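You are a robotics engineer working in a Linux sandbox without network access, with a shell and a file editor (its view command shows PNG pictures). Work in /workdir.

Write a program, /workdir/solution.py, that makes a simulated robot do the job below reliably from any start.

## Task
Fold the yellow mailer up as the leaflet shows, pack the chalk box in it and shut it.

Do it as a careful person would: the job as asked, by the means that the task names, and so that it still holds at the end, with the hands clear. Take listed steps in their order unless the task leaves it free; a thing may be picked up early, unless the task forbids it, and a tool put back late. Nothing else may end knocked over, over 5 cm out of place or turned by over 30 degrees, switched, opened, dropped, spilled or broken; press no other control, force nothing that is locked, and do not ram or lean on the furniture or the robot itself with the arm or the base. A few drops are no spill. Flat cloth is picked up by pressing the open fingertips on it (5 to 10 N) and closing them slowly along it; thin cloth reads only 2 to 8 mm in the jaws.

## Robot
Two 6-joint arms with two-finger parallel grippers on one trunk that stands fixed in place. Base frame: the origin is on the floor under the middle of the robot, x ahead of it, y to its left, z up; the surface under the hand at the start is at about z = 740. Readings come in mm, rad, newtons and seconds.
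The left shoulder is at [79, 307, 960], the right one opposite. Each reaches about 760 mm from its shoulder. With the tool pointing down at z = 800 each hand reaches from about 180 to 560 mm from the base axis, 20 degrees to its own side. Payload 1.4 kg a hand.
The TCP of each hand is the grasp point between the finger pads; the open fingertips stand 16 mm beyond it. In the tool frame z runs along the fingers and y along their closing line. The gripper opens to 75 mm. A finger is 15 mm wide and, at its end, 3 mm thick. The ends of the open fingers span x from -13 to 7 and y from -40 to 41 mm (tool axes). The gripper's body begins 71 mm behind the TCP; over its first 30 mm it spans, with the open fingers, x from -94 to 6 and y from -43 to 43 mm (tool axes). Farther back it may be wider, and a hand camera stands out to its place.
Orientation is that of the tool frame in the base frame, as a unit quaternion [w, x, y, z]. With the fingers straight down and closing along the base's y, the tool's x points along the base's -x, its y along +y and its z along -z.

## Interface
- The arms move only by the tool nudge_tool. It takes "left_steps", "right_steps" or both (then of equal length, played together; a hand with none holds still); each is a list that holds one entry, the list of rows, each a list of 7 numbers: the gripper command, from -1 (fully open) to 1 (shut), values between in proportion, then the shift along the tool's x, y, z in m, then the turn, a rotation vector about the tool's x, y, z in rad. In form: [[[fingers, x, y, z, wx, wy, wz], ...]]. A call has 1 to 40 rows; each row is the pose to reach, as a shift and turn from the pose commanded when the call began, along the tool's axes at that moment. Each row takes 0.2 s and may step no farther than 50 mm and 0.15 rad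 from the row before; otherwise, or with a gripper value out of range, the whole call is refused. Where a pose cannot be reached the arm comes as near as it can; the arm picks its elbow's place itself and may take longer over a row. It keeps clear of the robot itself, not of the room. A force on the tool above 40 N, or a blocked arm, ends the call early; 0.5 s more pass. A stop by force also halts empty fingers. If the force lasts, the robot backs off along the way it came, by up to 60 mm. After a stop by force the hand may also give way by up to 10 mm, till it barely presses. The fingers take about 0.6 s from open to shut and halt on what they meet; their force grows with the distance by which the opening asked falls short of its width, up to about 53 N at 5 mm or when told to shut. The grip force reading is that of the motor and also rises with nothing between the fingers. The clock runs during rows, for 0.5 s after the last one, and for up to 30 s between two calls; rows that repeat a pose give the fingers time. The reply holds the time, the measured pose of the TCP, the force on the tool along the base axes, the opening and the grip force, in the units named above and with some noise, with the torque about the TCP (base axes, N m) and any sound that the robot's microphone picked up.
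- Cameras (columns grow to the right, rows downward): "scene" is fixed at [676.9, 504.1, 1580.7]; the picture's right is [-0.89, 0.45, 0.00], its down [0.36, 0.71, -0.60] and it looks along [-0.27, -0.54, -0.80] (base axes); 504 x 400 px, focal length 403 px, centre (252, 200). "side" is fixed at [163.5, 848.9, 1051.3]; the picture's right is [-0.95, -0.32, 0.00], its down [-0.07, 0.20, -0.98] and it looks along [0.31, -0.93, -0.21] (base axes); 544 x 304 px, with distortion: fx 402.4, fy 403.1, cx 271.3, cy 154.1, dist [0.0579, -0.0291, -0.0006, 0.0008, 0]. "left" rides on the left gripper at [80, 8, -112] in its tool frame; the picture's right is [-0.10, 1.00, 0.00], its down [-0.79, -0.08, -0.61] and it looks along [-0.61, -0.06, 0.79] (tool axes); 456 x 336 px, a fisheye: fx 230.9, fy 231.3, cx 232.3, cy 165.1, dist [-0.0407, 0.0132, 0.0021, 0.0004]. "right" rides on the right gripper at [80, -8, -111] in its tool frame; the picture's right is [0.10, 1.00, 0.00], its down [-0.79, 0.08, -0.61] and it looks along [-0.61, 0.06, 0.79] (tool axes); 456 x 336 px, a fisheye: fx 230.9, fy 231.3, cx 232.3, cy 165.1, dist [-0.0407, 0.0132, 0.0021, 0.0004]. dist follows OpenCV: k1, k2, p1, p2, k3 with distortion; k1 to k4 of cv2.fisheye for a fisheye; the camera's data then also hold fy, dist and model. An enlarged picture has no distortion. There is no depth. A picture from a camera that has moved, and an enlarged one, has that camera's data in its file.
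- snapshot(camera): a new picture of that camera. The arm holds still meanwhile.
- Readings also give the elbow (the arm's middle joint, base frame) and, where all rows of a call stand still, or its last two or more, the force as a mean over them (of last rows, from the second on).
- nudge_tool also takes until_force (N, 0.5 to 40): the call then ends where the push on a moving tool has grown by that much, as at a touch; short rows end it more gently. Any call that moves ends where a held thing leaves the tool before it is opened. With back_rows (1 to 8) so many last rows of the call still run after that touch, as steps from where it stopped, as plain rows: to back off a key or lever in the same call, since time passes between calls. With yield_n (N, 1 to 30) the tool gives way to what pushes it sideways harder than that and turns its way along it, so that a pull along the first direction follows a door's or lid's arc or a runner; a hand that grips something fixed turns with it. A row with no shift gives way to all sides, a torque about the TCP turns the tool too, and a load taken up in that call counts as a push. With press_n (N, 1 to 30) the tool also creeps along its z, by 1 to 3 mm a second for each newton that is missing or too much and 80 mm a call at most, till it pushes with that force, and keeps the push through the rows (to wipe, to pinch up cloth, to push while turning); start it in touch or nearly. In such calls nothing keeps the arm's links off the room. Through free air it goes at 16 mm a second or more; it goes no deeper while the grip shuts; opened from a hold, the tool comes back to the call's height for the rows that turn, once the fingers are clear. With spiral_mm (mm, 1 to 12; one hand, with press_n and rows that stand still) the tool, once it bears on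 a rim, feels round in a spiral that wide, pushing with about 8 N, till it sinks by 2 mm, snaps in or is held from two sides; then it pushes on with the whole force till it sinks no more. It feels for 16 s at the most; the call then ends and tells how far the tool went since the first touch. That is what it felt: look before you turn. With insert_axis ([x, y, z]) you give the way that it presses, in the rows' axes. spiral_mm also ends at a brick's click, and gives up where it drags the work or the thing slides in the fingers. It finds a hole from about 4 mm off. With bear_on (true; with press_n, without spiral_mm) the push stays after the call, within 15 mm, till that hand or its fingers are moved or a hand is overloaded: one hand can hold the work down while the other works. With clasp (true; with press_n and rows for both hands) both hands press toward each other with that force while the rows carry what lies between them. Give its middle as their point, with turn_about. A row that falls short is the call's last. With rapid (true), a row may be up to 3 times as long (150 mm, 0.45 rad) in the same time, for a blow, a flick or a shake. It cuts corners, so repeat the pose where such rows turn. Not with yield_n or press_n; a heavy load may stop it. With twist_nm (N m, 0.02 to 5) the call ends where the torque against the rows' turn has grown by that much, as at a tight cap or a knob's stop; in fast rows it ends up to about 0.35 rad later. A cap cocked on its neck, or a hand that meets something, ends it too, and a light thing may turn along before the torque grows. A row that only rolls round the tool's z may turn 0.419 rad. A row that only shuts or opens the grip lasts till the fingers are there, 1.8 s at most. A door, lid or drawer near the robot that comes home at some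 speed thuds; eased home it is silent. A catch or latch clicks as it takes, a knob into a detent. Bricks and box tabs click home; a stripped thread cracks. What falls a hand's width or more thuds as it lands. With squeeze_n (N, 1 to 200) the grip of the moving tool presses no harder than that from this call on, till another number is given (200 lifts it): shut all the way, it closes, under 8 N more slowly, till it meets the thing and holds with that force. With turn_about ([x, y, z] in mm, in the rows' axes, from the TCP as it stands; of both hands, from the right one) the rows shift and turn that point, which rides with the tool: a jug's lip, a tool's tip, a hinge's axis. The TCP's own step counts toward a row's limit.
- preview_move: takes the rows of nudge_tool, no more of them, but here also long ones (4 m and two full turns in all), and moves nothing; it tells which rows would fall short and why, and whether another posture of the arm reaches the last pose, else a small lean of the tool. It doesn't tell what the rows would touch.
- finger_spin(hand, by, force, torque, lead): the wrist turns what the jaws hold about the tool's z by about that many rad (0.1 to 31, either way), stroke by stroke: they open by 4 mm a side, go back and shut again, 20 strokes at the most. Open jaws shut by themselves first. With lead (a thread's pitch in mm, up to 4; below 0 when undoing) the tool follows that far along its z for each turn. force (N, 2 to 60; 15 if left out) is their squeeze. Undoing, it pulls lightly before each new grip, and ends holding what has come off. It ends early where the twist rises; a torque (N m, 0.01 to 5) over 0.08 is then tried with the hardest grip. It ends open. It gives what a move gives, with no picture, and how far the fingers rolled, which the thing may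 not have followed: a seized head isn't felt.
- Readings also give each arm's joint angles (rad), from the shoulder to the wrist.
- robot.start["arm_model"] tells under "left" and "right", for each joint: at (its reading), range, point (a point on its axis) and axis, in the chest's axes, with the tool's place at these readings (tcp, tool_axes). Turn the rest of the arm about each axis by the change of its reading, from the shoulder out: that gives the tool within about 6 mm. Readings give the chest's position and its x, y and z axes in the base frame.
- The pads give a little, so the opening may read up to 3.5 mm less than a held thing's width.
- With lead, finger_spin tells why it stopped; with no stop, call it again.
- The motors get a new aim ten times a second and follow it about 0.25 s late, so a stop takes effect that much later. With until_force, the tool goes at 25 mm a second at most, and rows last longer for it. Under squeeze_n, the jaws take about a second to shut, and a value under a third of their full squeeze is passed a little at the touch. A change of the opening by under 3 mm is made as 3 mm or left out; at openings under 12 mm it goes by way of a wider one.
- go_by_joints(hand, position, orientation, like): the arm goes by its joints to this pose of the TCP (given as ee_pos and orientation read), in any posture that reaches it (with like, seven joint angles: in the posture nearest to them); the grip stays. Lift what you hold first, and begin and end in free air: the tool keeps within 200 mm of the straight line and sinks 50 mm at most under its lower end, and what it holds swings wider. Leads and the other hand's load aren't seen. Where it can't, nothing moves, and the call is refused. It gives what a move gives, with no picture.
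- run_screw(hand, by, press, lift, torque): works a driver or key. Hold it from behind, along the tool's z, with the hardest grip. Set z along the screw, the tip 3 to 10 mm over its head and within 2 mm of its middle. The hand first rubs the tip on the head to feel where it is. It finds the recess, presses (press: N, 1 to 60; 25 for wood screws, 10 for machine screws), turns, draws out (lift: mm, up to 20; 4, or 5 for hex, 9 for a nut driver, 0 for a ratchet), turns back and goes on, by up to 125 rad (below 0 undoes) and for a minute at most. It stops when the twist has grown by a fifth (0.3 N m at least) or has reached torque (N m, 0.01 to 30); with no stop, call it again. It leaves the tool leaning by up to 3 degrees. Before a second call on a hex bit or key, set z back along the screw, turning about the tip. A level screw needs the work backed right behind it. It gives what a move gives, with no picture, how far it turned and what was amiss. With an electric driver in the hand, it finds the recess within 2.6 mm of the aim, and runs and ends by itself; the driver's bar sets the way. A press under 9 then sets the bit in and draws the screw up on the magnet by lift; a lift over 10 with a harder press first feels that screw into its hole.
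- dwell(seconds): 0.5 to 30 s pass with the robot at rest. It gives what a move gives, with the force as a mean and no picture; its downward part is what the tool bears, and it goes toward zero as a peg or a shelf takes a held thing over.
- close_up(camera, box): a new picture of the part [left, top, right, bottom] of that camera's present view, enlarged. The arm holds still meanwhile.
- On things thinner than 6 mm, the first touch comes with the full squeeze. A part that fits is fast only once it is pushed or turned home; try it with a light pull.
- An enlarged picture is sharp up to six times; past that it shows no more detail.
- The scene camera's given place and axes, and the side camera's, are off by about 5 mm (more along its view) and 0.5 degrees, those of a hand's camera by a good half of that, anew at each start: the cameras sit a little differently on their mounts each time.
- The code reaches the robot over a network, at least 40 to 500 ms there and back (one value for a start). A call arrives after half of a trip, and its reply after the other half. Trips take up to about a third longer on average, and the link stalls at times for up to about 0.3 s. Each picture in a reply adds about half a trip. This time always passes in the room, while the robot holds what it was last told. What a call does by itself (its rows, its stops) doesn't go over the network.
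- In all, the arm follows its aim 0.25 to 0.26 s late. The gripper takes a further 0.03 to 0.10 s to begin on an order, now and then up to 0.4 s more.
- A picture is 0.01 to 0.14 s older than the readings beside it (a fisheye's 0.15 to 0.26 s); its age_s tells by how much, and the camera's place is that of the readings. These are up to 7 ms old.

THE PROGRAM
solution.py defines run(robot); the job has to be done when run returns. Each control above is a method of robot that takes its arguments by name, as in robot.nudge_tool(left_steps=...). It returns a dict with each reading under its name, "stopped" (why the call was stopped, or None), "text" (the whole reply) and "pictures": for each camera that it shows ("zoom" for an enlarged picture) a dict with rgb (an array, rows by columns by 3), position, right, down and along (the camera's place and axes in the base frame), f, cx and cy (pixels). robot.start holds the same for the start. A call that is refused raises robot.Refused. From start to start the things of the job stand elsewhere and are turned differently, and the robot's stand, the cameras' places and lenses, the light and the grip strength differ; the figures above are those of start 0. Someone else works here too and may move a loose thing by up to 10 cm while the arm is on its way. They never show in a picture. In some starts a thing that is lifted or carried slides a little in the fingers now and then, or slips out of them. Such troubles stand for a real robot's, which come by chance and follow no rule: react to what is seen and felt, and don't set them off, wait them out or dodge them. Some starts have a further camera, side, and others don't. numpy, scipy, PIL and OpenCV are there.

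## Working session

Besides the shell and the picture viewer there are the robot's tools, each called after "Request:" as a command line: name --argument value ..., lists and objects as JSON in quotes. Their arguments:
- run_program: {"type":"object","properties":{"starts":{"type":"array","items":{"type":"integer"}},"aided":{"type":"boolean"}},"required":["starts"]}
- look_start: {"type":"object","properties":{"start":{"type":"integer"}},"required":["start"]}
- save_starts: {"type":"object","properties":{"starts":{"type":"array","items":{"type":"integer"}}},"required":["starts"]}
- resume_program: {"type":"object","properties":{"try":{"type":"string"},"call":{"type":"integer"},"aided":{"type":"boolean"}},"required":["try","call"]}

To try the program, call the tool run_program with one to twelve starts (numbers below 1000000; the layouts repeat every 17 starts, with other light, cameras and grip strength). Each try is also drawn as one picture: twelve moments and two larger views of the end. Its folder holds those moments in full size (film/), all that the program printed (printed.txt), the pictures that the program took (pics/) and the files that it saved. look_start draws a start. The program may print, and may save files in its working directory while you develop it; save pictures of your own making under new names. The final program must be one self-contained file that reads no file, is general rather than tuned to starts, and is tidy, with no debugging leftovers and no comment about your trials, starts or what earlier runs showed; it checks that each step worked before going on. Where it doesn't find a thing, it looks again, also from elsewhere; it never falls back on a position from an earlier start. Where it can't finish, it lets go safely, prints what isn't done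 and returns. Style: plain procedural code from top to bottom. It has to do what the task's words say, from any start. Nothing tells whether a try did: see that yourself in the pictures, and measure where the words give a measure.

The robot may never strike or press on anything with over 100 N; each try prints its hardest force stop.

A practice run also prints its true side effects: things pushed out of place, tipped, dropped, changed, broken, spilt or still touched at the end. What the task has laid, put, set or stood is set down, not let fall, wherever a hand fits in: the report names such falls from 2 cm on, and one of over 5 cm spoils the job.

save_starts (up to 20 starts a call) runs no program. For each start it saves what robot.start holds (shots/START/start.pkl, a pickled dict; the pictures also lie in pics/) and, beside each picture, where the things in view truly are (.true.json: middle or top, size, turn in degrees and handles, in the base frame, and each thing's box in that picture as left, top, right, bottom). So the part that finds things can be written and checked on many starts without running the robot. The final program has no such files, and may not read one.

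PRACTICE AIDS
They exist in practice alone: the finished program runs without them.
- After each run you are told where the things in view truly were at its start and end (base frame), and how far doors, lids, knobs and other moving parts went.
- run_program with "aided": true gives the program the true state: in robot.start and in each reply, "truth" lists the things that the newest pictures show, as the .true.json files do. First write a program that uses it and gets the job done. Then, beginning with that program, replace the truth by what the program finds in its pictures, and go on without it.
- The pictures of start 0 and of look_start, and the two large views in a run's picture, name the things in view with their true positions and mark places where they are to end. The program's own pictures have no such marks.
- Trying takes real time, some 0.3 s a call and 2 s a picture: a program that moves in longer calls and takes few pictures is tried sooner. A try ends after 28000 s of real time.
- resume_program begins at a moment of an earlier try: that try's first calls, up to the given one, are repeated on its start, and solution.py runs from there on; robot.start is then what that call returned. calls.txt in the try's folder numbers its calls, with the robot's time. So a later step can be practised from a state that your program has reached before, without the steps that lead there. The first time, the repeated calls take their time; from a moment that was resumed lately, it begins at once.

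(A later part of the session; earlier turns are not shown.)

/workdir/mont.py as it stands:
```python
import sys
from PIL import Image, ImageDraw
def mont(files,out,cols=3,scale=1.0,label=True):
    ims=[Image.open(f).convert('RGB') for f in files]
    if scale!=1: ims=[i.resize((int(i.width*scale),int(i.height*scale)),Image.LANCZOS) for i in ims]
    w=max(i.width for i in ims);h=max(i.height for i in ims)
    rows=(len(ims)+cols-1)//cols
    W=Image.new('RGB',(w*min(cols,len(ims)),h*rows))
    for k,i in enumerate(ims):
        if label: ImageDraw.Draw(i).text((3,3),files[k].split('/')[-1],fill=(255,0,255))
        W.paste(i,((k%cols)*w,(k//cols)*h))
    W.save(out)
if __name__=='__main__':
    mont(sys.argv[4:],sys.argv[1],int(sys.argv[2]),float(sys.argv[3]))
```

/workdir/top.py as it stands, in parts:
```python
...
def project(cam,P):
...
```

View /workdir/pics/m1.png

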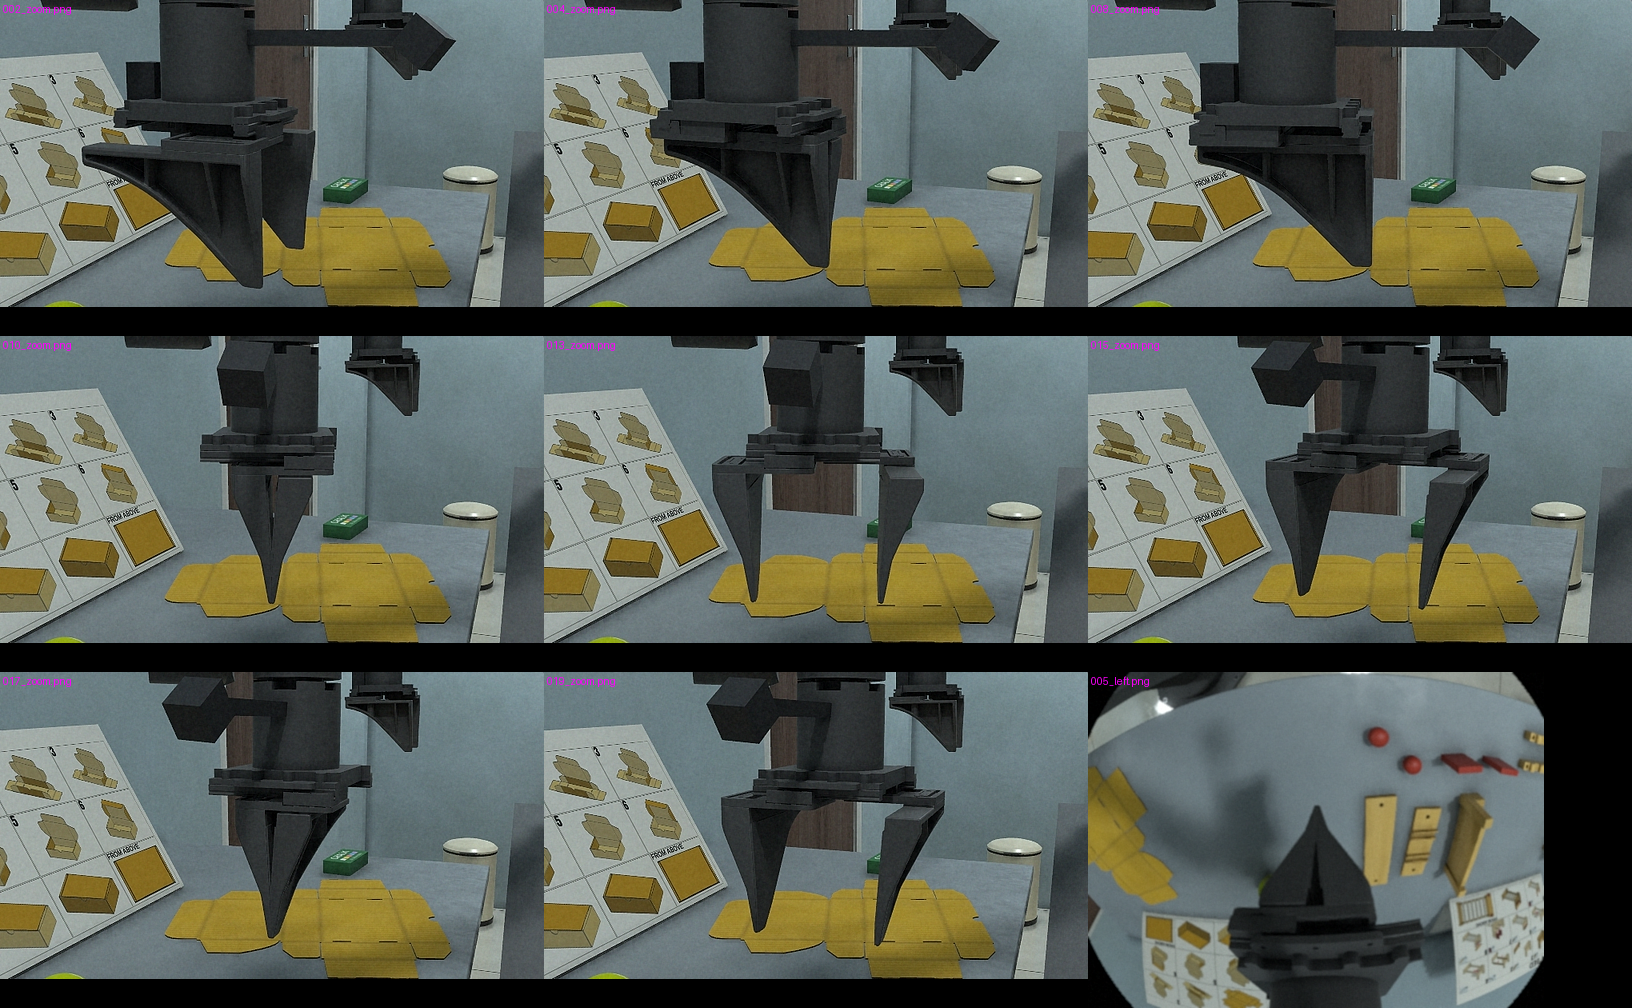

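```bash
cd /workdir; cat > rect.py <<'E'
import json,numpy as np,cv2
from top import project
from scipy.spatial.transform import Rotation as Rot
def load(f):
    c=json.load(open(f+'.json'))
    for k in ('position','right','down','along'): c[k]=np.array(c[k])
    c['rgb']=cv2.imread(f+'.png')[...,::-1].copy();return c
def q2R(q): return Rot.from_quat([q[1],q[2],q[3],q[0]]).as_matrix()
if __name__=='__main__':
  outs=[]
  for f,p,q,ax in (('008',[299.3,479.8,920.6],[0,-.155,.988,.002],0),('013',[299.6,479.7,920.1],[-0.002,0.587,0.81,-0.002],1),('010',[299.6,479.7,920.1],[-0.002,0.587,0.81,-0.002],1)):
    c=load(f'runs/003_start0/pics/{f}_zoom');R=q2R(q);s=4
    lo,hi=(-110,110) if ax==0 else ((-65,65) if f=='013' else (-45,45))
    A,Z=np.meshgrid(np.arange(lo*s,hi*s)/s,np.arange(-140*s,30*s)/s)
    P=np.array(p)+A[...,None]*R[:,ax]+Z[...,None]*R[:,2]
    uv,_=project(c,P);im=cv2.remap(c['rgb'],uv[...,0].astype('f4'),uv[...,1].astype('f4'),cv2.INTER_CUBIC)
    im=(255*(im/255.)**.55).astype('u1')
    for a in range(-110,111,10):
        cv2.line(im,((a-lo)*s,0),((a-lo)*s,2000),(255,0,0) if a==0 else (0,200,255),1) if a%20==0 else 0
        if a%20==0: cv2.putText(im,str(a),((a-lo)*s+2,12),0,.4,(255,255,0))
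    for z in range(-140,31,20):
        cv2.line(im,(0,(z+140)*s),(2000,(z+140)*s),(255,0,0) if z==0 else (0,200,255),1);cv2.putText(im,str(z),(2,(z+140)*s-2),0,.4,(255,255,0))
    outs.append(im)
  cv2.imwrite('pics/m1.png',np.hstack(outs)[...,::-1])
E
python3 rect.py
```

```text
(no output)
```

View /workdir/pics/m1.png

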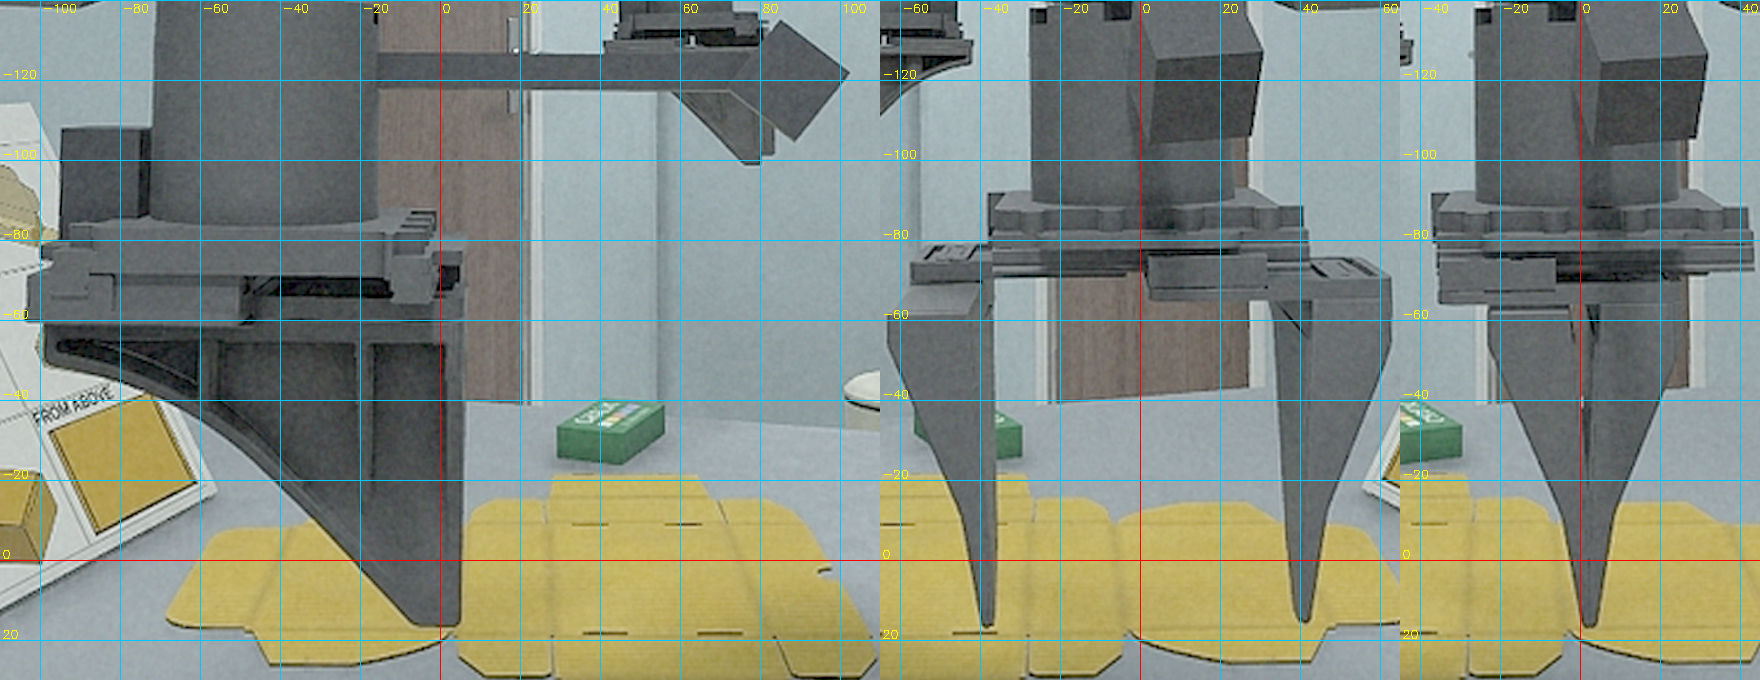

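```bash
cd /workdir
cat > solution.py <<'E'
import numpy as np
def run(robot):
    st=robot.start
    m=[t for t in st['truth'] if t['name']=='yellow mailer'][0]
    a=np.radians(m['yaw']+90);cam=st['pictures']['scene']
    for u,v,r in [(60,0,130),(0,0,75),(-60,120,40),(60,120,40),(0,170,40),(170,80,45),(230,50,40),(-80,0,40),(170,-80,45),(-60,-120,40),(60,-120,40),(0,-170,40)]:
        d=np.array(m['centre'])+[u*np.cos(a)-v*np.sin(a),u*np.sin(a)+v*np.cos(a),0]-cam['position']
        x=cam['cx']+cam['f']*(d@cam['right'])/(d@cam['along']);y=cam['cy']+cam['f']*(d@cam['down'])/(d@cam['along'])
        robot.close_up(camera='scene',box=[int(x-r*1.26),int(y-r),int(x+r*1.26),int(y+r)])
E
```

```text
(no output)
```

Request:
run_program --starts '[3]' --aided true

```text
start 3: the program ran to its end; ended at 2 s after 12 calls; force stops 0; side effects: none; picture: runs/004_start3/film.png
truly, at the start (base frame, mm): yellow mailer middle [247.0, 77.0, 741.0], turned -91.0 degrees; chalk box middle [404.0, -200.0, 752.0], turned 35.0 degrees; yellow mailer inside top [251.0, 77.0, 742.0], turned -91.0 degrees; yellow mailer left back ear middle [331.0, 192.0, 741.0], turned to 0.0 degrees (shut 90.0, open 0.0); yellow mailer back wall middle [329.0, 75.0, 741.0], turned to -0.0 degrees (shut 90.0, open 0.0); yellow mailer left outer wall middle [251.0, 199.0, 741.0], turned to 0.0 degrees (shut 90.0, open 0.0); yellow mailer left wall top middle [251.0, 227.0, 741.0], turned to 0.0 degrees (shut 90.0, open 0.0); yellow mailer left lid wing middle [415.0, 179.0, 741.0], turned to 0.0 degrees (shut 90.0, open 0.0); yellow mailer lid middle [410.0, 73.0, 741.0], turned to -0.0 degrees (shut 90.0, open 0.0); yellow mailer left inner wall middle [252.0,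 255.0, 741.0], turned to 0.0 degrees (shut 90.0, open 0.0); yellow mailer left front ear middle [170.0, 197.0, 741.0], turned to -0.0 degrees (shut 90.0, open 0.0); yellow mailer front wall middle [166.0, 79.0, 741.0], turned to 0.0 degrees (shut 90.0, open 0.0); yellow mailer right back ear middle [325.0, -43.0, 741.0], turned to 0.0 degrees (shut 90.0, open 0.0); yellow mailer tuck flap middle [488.0, 71.0, 741.0], turned to -0.0 degrees (shut 90.0, open 0.0); yellow mailer right outer wall middle [244.0, -45.0, 741.0], turned to 0.0 degrees (shut 90.0, open 0.0); yellow mailer right lid wing middle [410.0, -34.0, 741.0], turned to 0.0 degrees (shut 90.0, open 0.0)
truly, at the end (base frame, mm): yellow mailer middle [247.0, 77.0, 741.0], turned -91.0 degrees; chalk box middle [404.0, -200.0, 752.0], turned 35.0 degrees; yellow mailer inside top [251.0, 77.0, 742.0], turned -91.0 degrees; yellow mailer left back ear middle [331.0, 192.0, 741.0], turned to 0.0 degrees (shut 90.0, open 0.0); yellow mailer back wall middle [329.0, 75.0, 741.0], turned to -0.0 degrees (shut 90.0, open 0.0); yellow mailer left outer wall middle [251.0, 199.0, 741.0], turned to 0.0 degrees (shut 90.0, open 0.0); yellow mailer left wall top middle [251.0, 227.0, 741.0], turned to 0.0 degrees (shut 90.0, open 0.0); yellow mailer left lid wing middle [415.0, 179.0, 741.0], turned to 0.0 degrees (shut 90.0, open 0.0); yellow mailer lid middle [410.0, 73.0, 741.0], turned to -0.0 degrees (shut 90.0, open 0.0); yellow mailer left inner wall middle [252.0, 255.0, 741.0], turned to 0.0 degrees (shut 90.0, open 0.0); yellow mailer left front ear middle [170.0, 197.0, 741.0], turned to -0.0 degrees (shut 90.0, open 0.0); yellow mailer front wall middle [166.0, 79.0, 741.0], turned to 0.0 degrees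 (shut 90.0, open 0.0); yellow mailer right back ear middle [325.0, -43.0, 741.0], turned to 0.0 degrees (shut 90.0, open 0.0); yellow mailer tuck flap middle [488.0, 71.0, 741.0], turned to -0.0 degrees (shut 90.0, open 0.0); yellow mailer right outer wall middle [244.0, -45.0, 741.0], turned to 0.0 degrees (shut 90.0, open 0.0); yellow mailer right lid wing middle [410.0, -34.0, 741.0], turned to 0.0 degrees (shut 90.0, open 0.0)
truly, parts that move: yellow mailer left back ear turns from 90 (shut) to 0 (open) degrees: 0 at the start, 0 to 0 on the way, 0 at the end; yellow mailer back wall turns from 90 (shut) to 0 (open) degrees: -0 at the start, -0 to -0 on the way, -0 at the end; yellow mailer left outer wall turns from 90 (shut) to 0 (open) degrees: 0 at the start, 0 to 0 on the way, 0 at the end; yellow mailer left wall top turns from 90 (shut) to 0 (open) degrees: 0 at the start, 0 to 0 on the way, 0 at the end; yellow mailer left lid wing turns from 90 (shut) to 0 (open) degrees: 0 at the start, 0 to 0 on the way, 0 at the end; yellow mailer lid turns from 90 (shut) to 0 (open) degrees: -0 at the start, -0 to -0 on the way, -0 at the end; yellow mailer left inner wall turns from 90 (shut) to 0 (open) degrees: 0 at the start, 0 to 0 on the way, 0 at the end; yellow mailer left front ear turns from 90 (shut) to 0 (open) degrees: -0 at the start, -0 to -0 on the way, -0 at the end
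```

```bash
cd /workdir; cat > rect2.py <<'E'
import numpy as np,cv2,glob
from rect import load,project
d=sorted(glob.glob('runs/*start3'))[-1]
s=3.5
U,V=np.meshgrid(280-np.arange(int(400*s))/s,220-np.arange(int(440*s))/s,indexing='ij')
a=np.radians(-1)
P=np.stack([247+U*np.cos(a)-V*np.sin(a),77+U*np.sin(a)+V*np.cos(a),U*0+742],-1)
out=np.zeros(U.shape+(3,),'u1')
for f in sorted(glob.glob(d+'/pics/*zoom.png')):
    c=load(f[:-4]);uv,ok=project(c,P);h,w=c['rgb'].shape[:2]
    ok&=(uv[...,0]>1)&(uv[...,0]<w-2)&(uv[...,1]>1)&(uv[...,1]<h-2)
    im=cv2.remap(c['rgb'],uv[...,0].astype('f4')-.5,uv[...,1].astype('f4')-.5,cv2.INTER_CUBIC);out[ok]=im[ok]
cv2.imwrite('pics/blank3.png',out[...,::-1])
E
python3 rect2.py
```

```text
(no output)
```

View /workdir/pics/blank3.png

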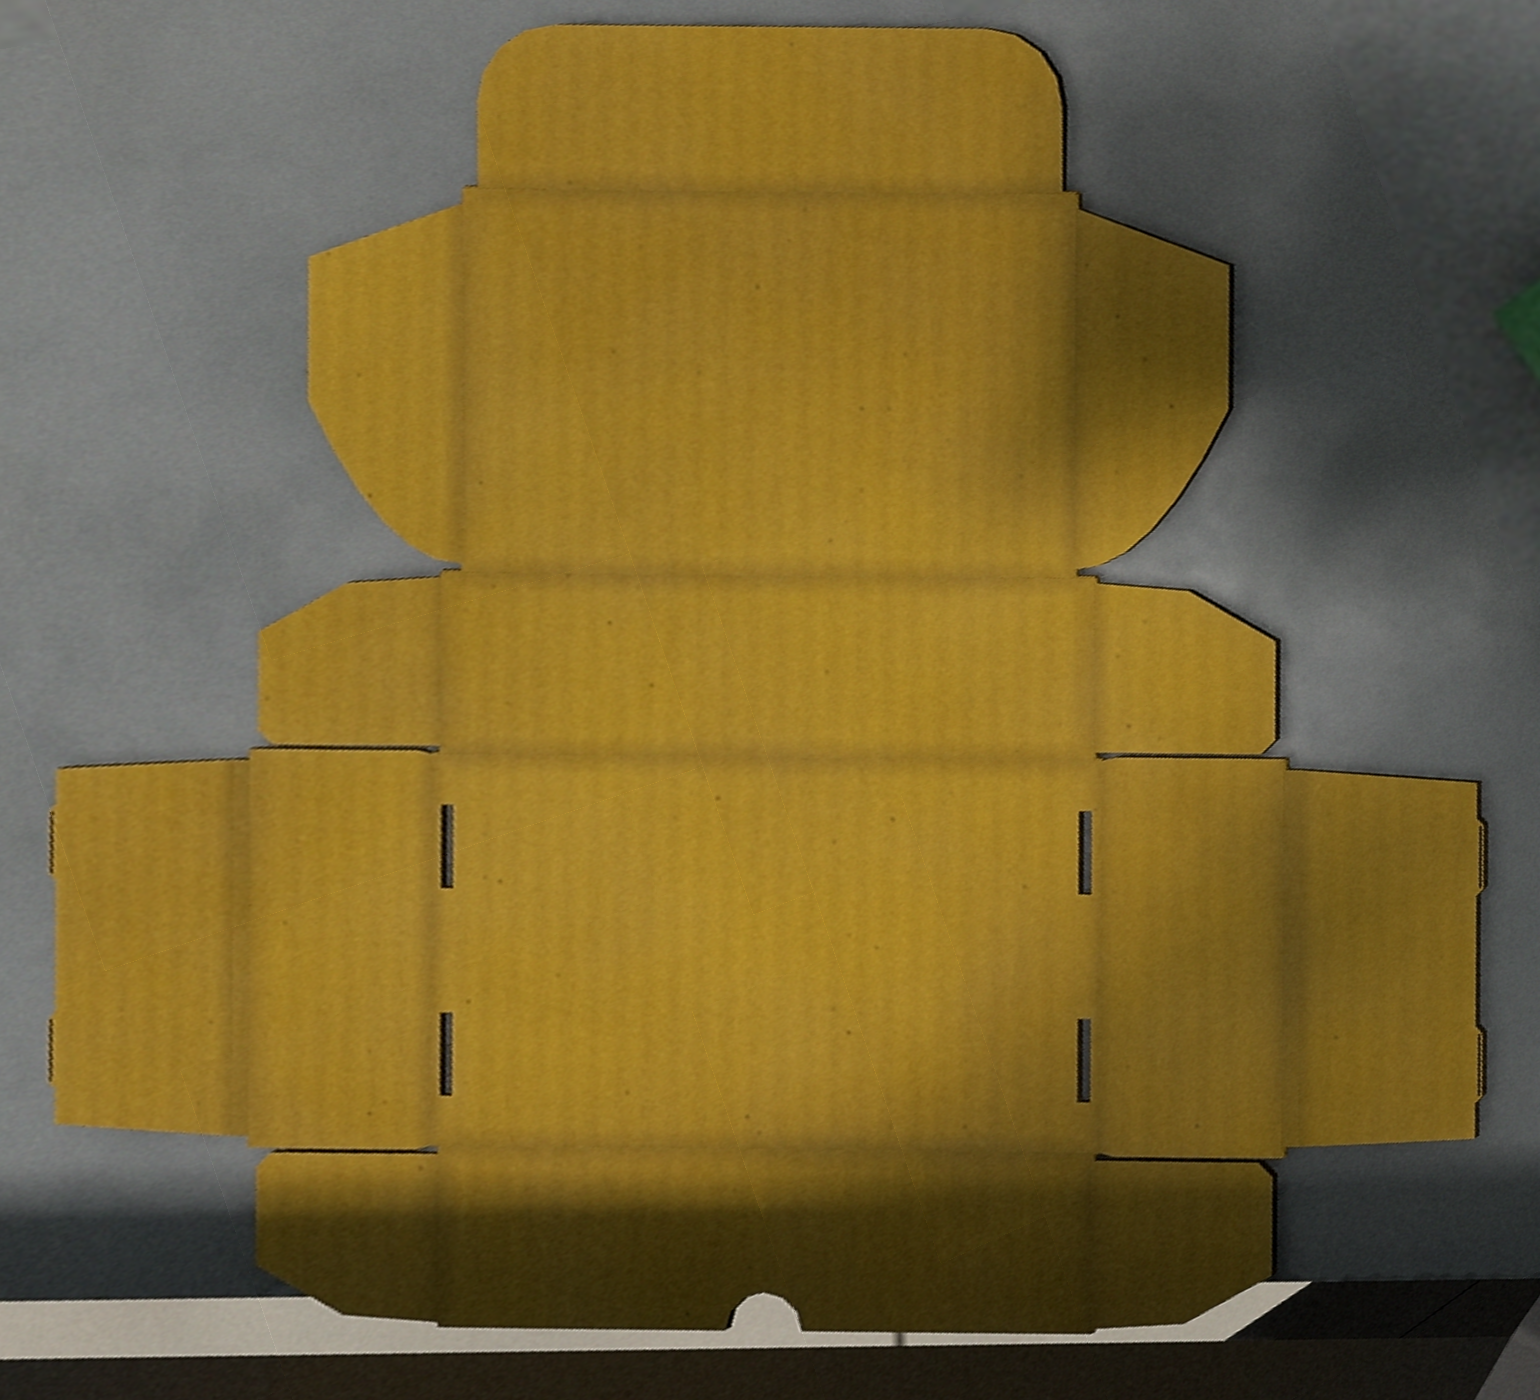

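```bash
mkdir -p /workdir/src && cd /workdir && cat > src/base0.py <<'E'
import numpy as np, cv2, pickle, time
from scipy.spatial.transform import Rotation as Rot
from scipy.optimize import least_squares
np.set_printoptions(precision=1,suppress=True,linewidth=200)
TABLE=740.
HANDS=('left','right')
DOWN=np.diag([-1.,1,-1])
def unit(v):
    v=np.asarray(v,float);return v/np.linalg.norm(v)
def rotv(w): return cv2.Rodrigues(np.asarray(w,float))[0]
def rot(axis,deg): return rotv(unit(axis)*np.radians(deg))
def Rx(d): return rot([1,0,0],d)
def Ry(d): return rot([0,1,0],d)
def Rz(d): return rot([0,0,1],d)
def logR(R): return Rot.from_matrix(R).as_rotvec()
def pose(p=(0,0,0),R=np.eye(3)):
    T=np.eye(4);T[:3,:3]=R;T[:3,3]=p;return T
def inv(T): return pose(-T[:3,:3].T@T[:3,3],T[:3,:3].T)
def tf(T,P): return np.asarray(P,float)@T[:3,:3].T+T[:3,3]
def about(point,R): return pose(np.asarray(point,float)-R@point,R)
def q2R(q): return Rot.from_quat([q[1],q[2],q[3],q[0]]).as_matrix()
def read_pose(r,h): return pose(r[h+'_ee_pos'],q2R(r[h+'_orientation']))
def fk(model,q,frames=False):
    T=np.eye(4);ax=[];pt=[]
    for i in (0,1,3,4,5,6):
        a=unit(model['axis'][i]);p=np.array(model['point'][i])+[0,0,960]
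        ax.append(T[:3,:3]@a);pt.append(tf(T,p))
        T=T@about(p,rotv(a*(q[i]-model['at'][i])))
    U,_,Vt=np.linalg.svd(np.array(model['tool_axes']).T)
    T=T@pose(np.array(model['tcp'])+[0,0,960],U@Vt)
    return (T,np.array(ax),np.array(pt)) if frames else T
JI=[0,1,3,4,5,6]
def jac(model,q):
    T,ax,pt=fk(model,q,True)
    return T,np.vstack([np.cross(ax,T[:3,3]-pt).T,ax.T])
def ik(model,T,q0,iters=40):
    q=np.array(q0,float);rg=np.array(model['range']);W=np.array([1,1,1,200,200,200.])
    for _ in range(iters):
        F,J=jac(model,q)
        e=np.r_[T[:3,3]-F[:3,3],logR(T[:3,:3]@F[:3,:3].T)]*W
        if np.linalg.norm(e)<.05: break
        J=J*W[:,None];d=np.linalg.solve(J.T@J+25*np.eye(6),J.T@e)
        q[JI]+=d*min(1,.4/np.abs(d).max());q=np.clip(q,rg[:,0],rg[:,1])
    return q,np.linalg.norm(e)
def cam_pose(c):
    U,_,Vt=np.linalg.svd(np.array([c['right'],c['down'],c['along']]).T)
    return pose(c['position'],U@Vt)
def project(c,X):
    x,y,z=X[...,0],X[...,1],X[...,2]
    f=c['f'];fy=c.get('fy',f);m=c.get('model')
    if m=='fisheye':
        r=np.hypot(x,y)+1e-9;th=np.arctan2(r,z);k=c['dist'];t2=th*th
        td=th*(1+t2*(k[0]+t2*(k[1]+t2*(k[2]+t2*k[3]))))
        a,b,ok=td*x/r,td*y/r,th<1.05
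    else:
        ok=z>1;z=np.maximum(z,1);a=x/z;b=y/z
        if m=='radial':
            k=c['dist'];r2=a*a+b*b;g=1+k[0]*r2+k[1]*r2**2+k[4]*r2**3;ok=ok&(r2<1)
            a,b=a*g+2*k[2]*a*b+k[3]*(r2+2*a*a),b*g+k[2]*(r2+2*b*b)+2*k[3]*a*b
    uv=np.stack([c['cx']+f*a-.5,c['cy']+fy*b-.5],-1);h,w=c['rgb'].shape[:2]
    return uv,ok&(uv[...,0]>1)&(uv[...,0]<w-2)&(uv[...,1]>1)&(uv[...,1]<h-2)
def truth_mailer(things):
    LOC={'back wall':([82,0],[56,0]),'front wall':([-81.7,0],[-56,0]),'lid':([162.8,0],[107.9,0]),'tuck flap':([240.8,0],[217.8,0])}
    for n,s in (('left',1),('right',-1)):
        LOC.update({n+' back ear':([80.4,117.7*s],[82.5,93.35*s]),n+' front ear':([-80.4,117.8*s],[-82.5,93.35*s]),n+' inner wall':([0,178.1*s],[0,152.6*s]),n+' outer wall':([0,121.9*s],[0,95.7*s]),n+' wall top':([0,150.3*s],[0,147.8*s]),n+' lid wing':([164.9,106.8*s],[162,87.5*s])})
    T={t['name']:t for t in things};m=T['yellow mailer'];A=[[0,0]];B=[m['centre'][:2]]
    flat=all(abs(t.get('now',0))<2 for n,t in T.items() if n.startswith('yellow'))
    for n,(c,p) in LOC.items():
        t=T.get('yellow mailer '+n)
        if t and flat: A+=[c,p];B+=[t['centre'][:2],t['pivot'][:2]]
        elif t and ('outer' in n or n in('back wall','front wall')): A+=[p];B+=[t['pivot'][:2]]
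    A=np.array(A,float);B=np.array(B,float)
    if len(A)<3: return pose([*m['centre'][:2],TABLE],Rz(m['yaw']+90))
    a=A-A.mean(0);b=B-B.mean(0);th=np.degrees(np.arctan2((a[:,0]*b[:,1]-a[:,1]*b[:,0]).sum(),(a*b).sum()))
    R=Rz(th);return pose([*(B.mean(0)-R[:2,:2]@A.mean(0)),TABLE],R)
E
cat > src/e1.py <<'E'
def run(robot):
    st=robot.start;M=truth_mailer(st['truth']);data=[]
    cmd={h:read_pose(st,h) for h in HANDS};q={h:st[h+'_joint angles'] for h in HANDS}
    def go(h,T,g):
        D=inv(cmd[h])@T;d=D[:3,3];w=logR(D[:3,:3])
        n=int(max(np.linalg.norm(d)/30,np.linalg.norm(w)/0.12,1))+1
        rows=[[g,*(d*k/n/1000),*(w*k/n)] for k in list(range(1,n+1))+[n]*2]
        r=robot.nudge_tool(**{h+'_steps':[[list(map(float,x)) for x in rows]]})
        cmd[h]=T;q[h]=r[h+'_joint angles']
        if any('reach' in k for k in r): print('short',h);cmd[h]=read_pose(r,h)
        return r
    rng=np.random.default_rng(1)
    home={h:pose([300,330*s,980],DOWN) for h,s in (('left',1),('right',-1))}
    for h in HANDS: go(h,home[h],1)
    for h,s in (('left',1),('right',-1)):
        k=0
        while k<14:
            p=tf(M,[rng.uniform(-40,160),rng.uniform(-60,140)*s,rng.uniform(60,220)])
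            R=Rz(rng.uniform(-100,30)*s)@Rx(rng.uniform(-30,30))@Ry(rng.uniform(-35,15))@DOWN
            T=pose(p,R);qq,e=ik(st['arm_model'][h],T,q[h])
            if e>1 or abs(qq[6])>1.9 or abs(qq[4])>1.45 or tf(T,[90,0,-120])[0]<200: continue
            k+=1;r=go(h,T,1 if k%2 else -1);s2=robot.snapshot(camera=h)
            data.append(dict(h=h,cmd=T,r=r,s=s2))
        go(h,home[h],1)
    pickle.dump(dict(M=M,st=st,data=data),open('cal.pkl','wb'))
E
cat src/base0.py src/e1.py > solution.py
```

```text
(no output)
```

Request:
run_program --starts '[0,9]' --aided true

```text
start 0: the program ran to its end; ended at 93 s after 60 calls; force stops 0; side effects: none; picture: runs/005_start0/film.png
truly, at the start (base frame, mm): yellow mailer middle [360.0, -37.0, 741.0], turned -73.0 degrees; chalk box middle [449.0, -312.0, 752.0], turned -96.0 degrees; yellow mailer inside top [363.0, -36.0, 742.0], turned -73.0 degrees; yellow mailer right front ear middle [318.0, -173.0, 741.0], turned to -0.0 degrees (shut 90.0, open 0.0); bed knob middle [284.0, 565.0, 753.0], turned 90.0 degrees; yellow mailer right inner wall middle [413.0, -207.0, 741.0], turned to 0.0 degrees (shut 90.0, open 0.0); yellow mailer right wall top middle [404.0, -180.0, 741.0], turned to 0.0 degrees (shut 90.0, open 0.0); yellow mailer right outer wall middle [396.0, -153.0, 741.0], turned to 0.0 degrees (shut 90.0, open 0.0); bed knob middle [324.0, 615.0, 753.0], turned 90.0 degrees; yellow mailer front wall middle [282.0, -61.0, 741.0], turned to 0.0 degrees (shut 90.0, open 0.0); tennis ball middle [537.0, 387.0, 773.0], turned 82.0 degrees; yellow mailer right back ear middle [471.0, -125.0, 741.0], turned to 0.0 degrees (shut 90.0, open 0.0); crown board middle [474.0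, 575.0, 744.0], turned -89.0 degrees; shelf divider middle [314.0, 690.0, 767.0], turned -85.0 degrees; yellow mailer back wall middle [438.0, -12.0, 741.0], turned to -0.0 degrees (shut 90.0, open 0.0); yellow mailer left inner wall middle [307.0, 133.0, 741.0], turned to 0.0 degrees (shut 90.0, open 0.0)
truly, at the end (base frame, mm): yellow mailer middle [360.0, -37.0, 741.0], turned -73.0 degrees; chalk box middle [449.0, -312.0, 752.0], turned -96.0 degrees; yellow mailer inside top [363.0, -36.0, 742.0], turned -73.0 degrees; yellow mailer right front ear middle [318.0, -173.0, 741.0], turned to -0.0 degrees (shut 90.0, open 0.0); yellow mailer right inner wall middle [413.0, -207.0, 741.0], turned to 0.0 degrees (shut 90.0, open 0.0); yellow mailer right wall top middle [404.0, -180.0, 741.0], turned to 0.0 degrees (shut 90.0, open 0.0); yellow mailer left inner wall middle [307.0, 133.0, 741.0], turned to 0.0 degrees (shut 90.0, open 0.0); yellow mailer right outer wall middle [396.0, -153.0, 741.0], turned to 0.0 degrees (shut 90.0, open 0.0); tennis ball middle [537.0, 387.0, 773.0], turned 82.0 degrees; yellow mailer left wall top middle [315.0, 107.0, 741.0], turned to 0.0 degrees (shut 90.0, open 0.0); yellow mailer left outer wall middle [323.0, 80.0, 741.0], turned to 0.0 degrees (shut 90.0, open 0.0); yellow mailer left back ear middle [401.0, 100.0, 741.0], turned to 0.0 degrees (shut 90.0, open 0.0); yellow mailer right back ear middle [471.0, -125.0, 741.0], turned to 0.0 degrees (shut 90.0, open 0.0); yellow mailer front wall middle [282.0, -61.0, 741.0], turned to 0.0 degrees (shut 90.0, open 0.0); yellow mailer left front ear middle [248.0, 52.0, 741.0], turned to -0.0 degrees (shut 90.0, open 0.0); yellow mailer left lid wing middle [486.0, 114.0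, 741.0], turned to 0.0 degrees (shut 90.0, open 0.0)
truly, parts that move: yellow mailer right front ear turns from 90 (shut) to 0 (open) degrees: -0 at the start, -0 to -0 on the way, -0 at the end; yellow mailer right inner wall turns from 90 (shut) to 0 (open) degrees: 0 at the start, 0 to 0 on the way, 0 at the end; yellow mailer right wall top turns from 90 (shut) to 0 (open) degrees: 0 at the start, 0 to 0 on the way, 0 at the end; yellow mailer right outer wall turns from 90 (shut) to 0 (open) degrees: 0 at the start, 0 to 0 on the way, 0 at the end; yellow mailer front wall turns from 90 (shut) to 0 (open) degrees: 0 at the start, 0 to 0 on the way, 0 at the end; yellow mailer right back ear turns from 90 (shut) to 0 (open) degrees: 0 at the start, 0 to 0 on the way, 0 at the end; yellow mailer back wall turns from 90 (shut) to 0 (open) degrees: -0 at the start, -0 to -0 on the way, -0 at the end; yellow mailer left inner wall turns from 90 (shut) to 0 (open) degrees: 0 at the start, 0 to 0 on the way, 0 at the end

start 9: the program ran to its end; ended at 119 s after 60 calls; force stops 0; side effects: none; picture: runs/005_start9/film.png
truly, at the start (base frame, mm): yellow mailer middle [311.0, 85.0, 741.0], turned -86.0 degrees; chalk box middle [305.0, -177.0, 752.0], turned -25.0 degrees; yellow mailer inside top [315.0, 85.0, 742.0], turned -86.0 degrees; yellow mailer right inner wall middle [325.0, -93.0, 741.0], turned to 0.0 degrees (shut 90.0, open 0.0); yellow mailer left back ear middle [382.0, 209.0, 741.0], turned to 0.0 degrees (shut 90.0, open 0.0); yellow mailer right wall top middle [323.0, -65.0, 741.0], turned to 0.0 degrees (shut 90.0, open 0.0); yellow mailer left outer wall middle [302.0, 206.0, 741.0], turned to 0.0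 degrees (shut 90.0, open 0.0); yellow mailer back wall middle [393.0, 91.0, 741.0], turned to -0.0 degrees (shut 90.0, open 0.0); yellow mailer left wall top middle [299.0, 235.0, 741.0], turned to 0.0 degrees (shut 90.0, open 0.0); yellow mailer right outer wall middle [321.0, -37.0, 741.0], turned to 0.0 degrees (shut 90.0, open 0.0); yellow mailer right front ear middle [240.0, -39.0, 741.0], turned to -0.0 degrees (shut 90.0, open 0.0); yellow mailer left inner wall middle [297.0, 262.0, 741.0], turned to 0.0 degrees (shut 90.0, open 0.0); yellow mailer left lid wing middle [467.0, 204.0, 741.0], turned to 0.0 degrees (shut 90.0, open 0.0); yellow mailer right back ear middle [400.0, -26.0, 741.0], turned to 0.0 degrees (shut 90.0, open 0.0); yellow mailer lid middle [474.0, 97.0, 741.0], turned to -0.0 degrees (shut 90.0, open 0.0); yellow mailer left front ear middle [222.0, 196.0, 741.0], turned to -0.0 degrees (shut 90.0, open 0.0)
truly, at the end (base frame, mm): yellow mailer middle [311.0, 85.0, 741.0], turned -86.0 degrees; chalk box middle [305.0, -177.0, 752.0], turned -25.0 degrees; yellow mailer inside top [315.0, 85.0, 742.0], turned -86.0 degrees; yellow mailer left inner wall middle [297.0, 262.0, 741.0], turned to 0.0 degrees (shut 90.0, open 0.0); yellow mailer left wall top middle [299.0, 235.0, 741.0], turned to 0.0 degrees (shut 90.0, open 0.0); yellow mailer left outer wall middle [302.0, 206.0, 741.0], turned to 0.0 degrees (shut 90.0, open 0.0); yellow mailer left back ear middle [382.0, 209.0, 741.0], turned to 0.0 degrees (shut 90.0, open 0.0); tennis ball middle [475.0, 411.0, 773.0], turned 74.0 degrees; yellow mailer left front ear middle [222.0, 196.0, 741.0], turned to -0.0 degrees (shut 90.0, open 0.0); yellow mailer left lid wing middle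 [467.0, 204.0, 741.0], turned to 0.0 degrees (shut 90.0, open 0.0); yellow mailer right inner wall middle [325.0, -93.0, 741.0], turned to 0.0 degrees (shut 90.0, open 0.0); yellow mailer back wall middle [393.0, 91.0, 741.0], turned to -0.0 degrees (shut 90.0, open 0.0); yellow mailer front wall middle [230.0, 79.0, 741.0], turned to 0.0 degrees (shut 90.0, open 0.0); yellow mailer right wall top middle [323.0, -65.0, 741.0], turned to 0.0 degrees (shut 90.0, open 0.0); yellow mailer lid middle [474.0, 97.0, 741.0], turned to -0.0 degrees (shut 90.0, open 0.0); yellow mailer right outer wall middle [321.0, -37.0, 741.0], turned to 0.0 degrees (shut 90.0, open 0.0)
truly, parts that move: yellow mailer right inner wall turns from 90 (shut) to 0 (open) degrees: 0 at the start, 0 to 0 on the way, 0 at the end; yellow mailer left back ear turns from 90 (shut) to 0 (open) degrees: 0 at the start, 0 to 0 on the way, 0 at the end; yellow mailer right wall top turns from 90 (shut) to 0 (open) degrees: 0 at the start, 0 to 0 on the way, 0 at the end; yellow mailer left outer wall turns from 90 (shut) to 0 (open) degrees: 0 at the start, 0 to 0 on the way, 0 at the end; yellow mailer back wall turns from 90 (shut) to 0 (open) degrees: -0 at the start, -0 to -0 on the way, -0 at the end; yellow mailer left wall top turns from 90 (shut) to 0 (open) degrees: 0 at the start, 0 to 0 on the way, 0 at the end; yellow mailer right outer wall turns from 90 (shut) to 0 (open) degrees: 0 at the start, 0 to 0 on the way, 0 at the end; yellow mailer right front ear turns from 90 (shut) to 0 (open) degrees: -0 at the start, -0 to -0 on the way, -0 at the end
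```

```bash
cd /workdir; ls runs; find runs -name "*.pkl"; d=$(ls -d runs/*start0 | tail -1); python3 mont.py pics/m1.png 4 .8 $(ls $d/pics/*.png | tail -28 | awk 'NR%2==0 && NR<26')
```

```text
002_start4
003_start0
004_start3
005_start0
005_start9
runs/005_start9/cal.pkl
runs/005_start0/cal.pkl
```

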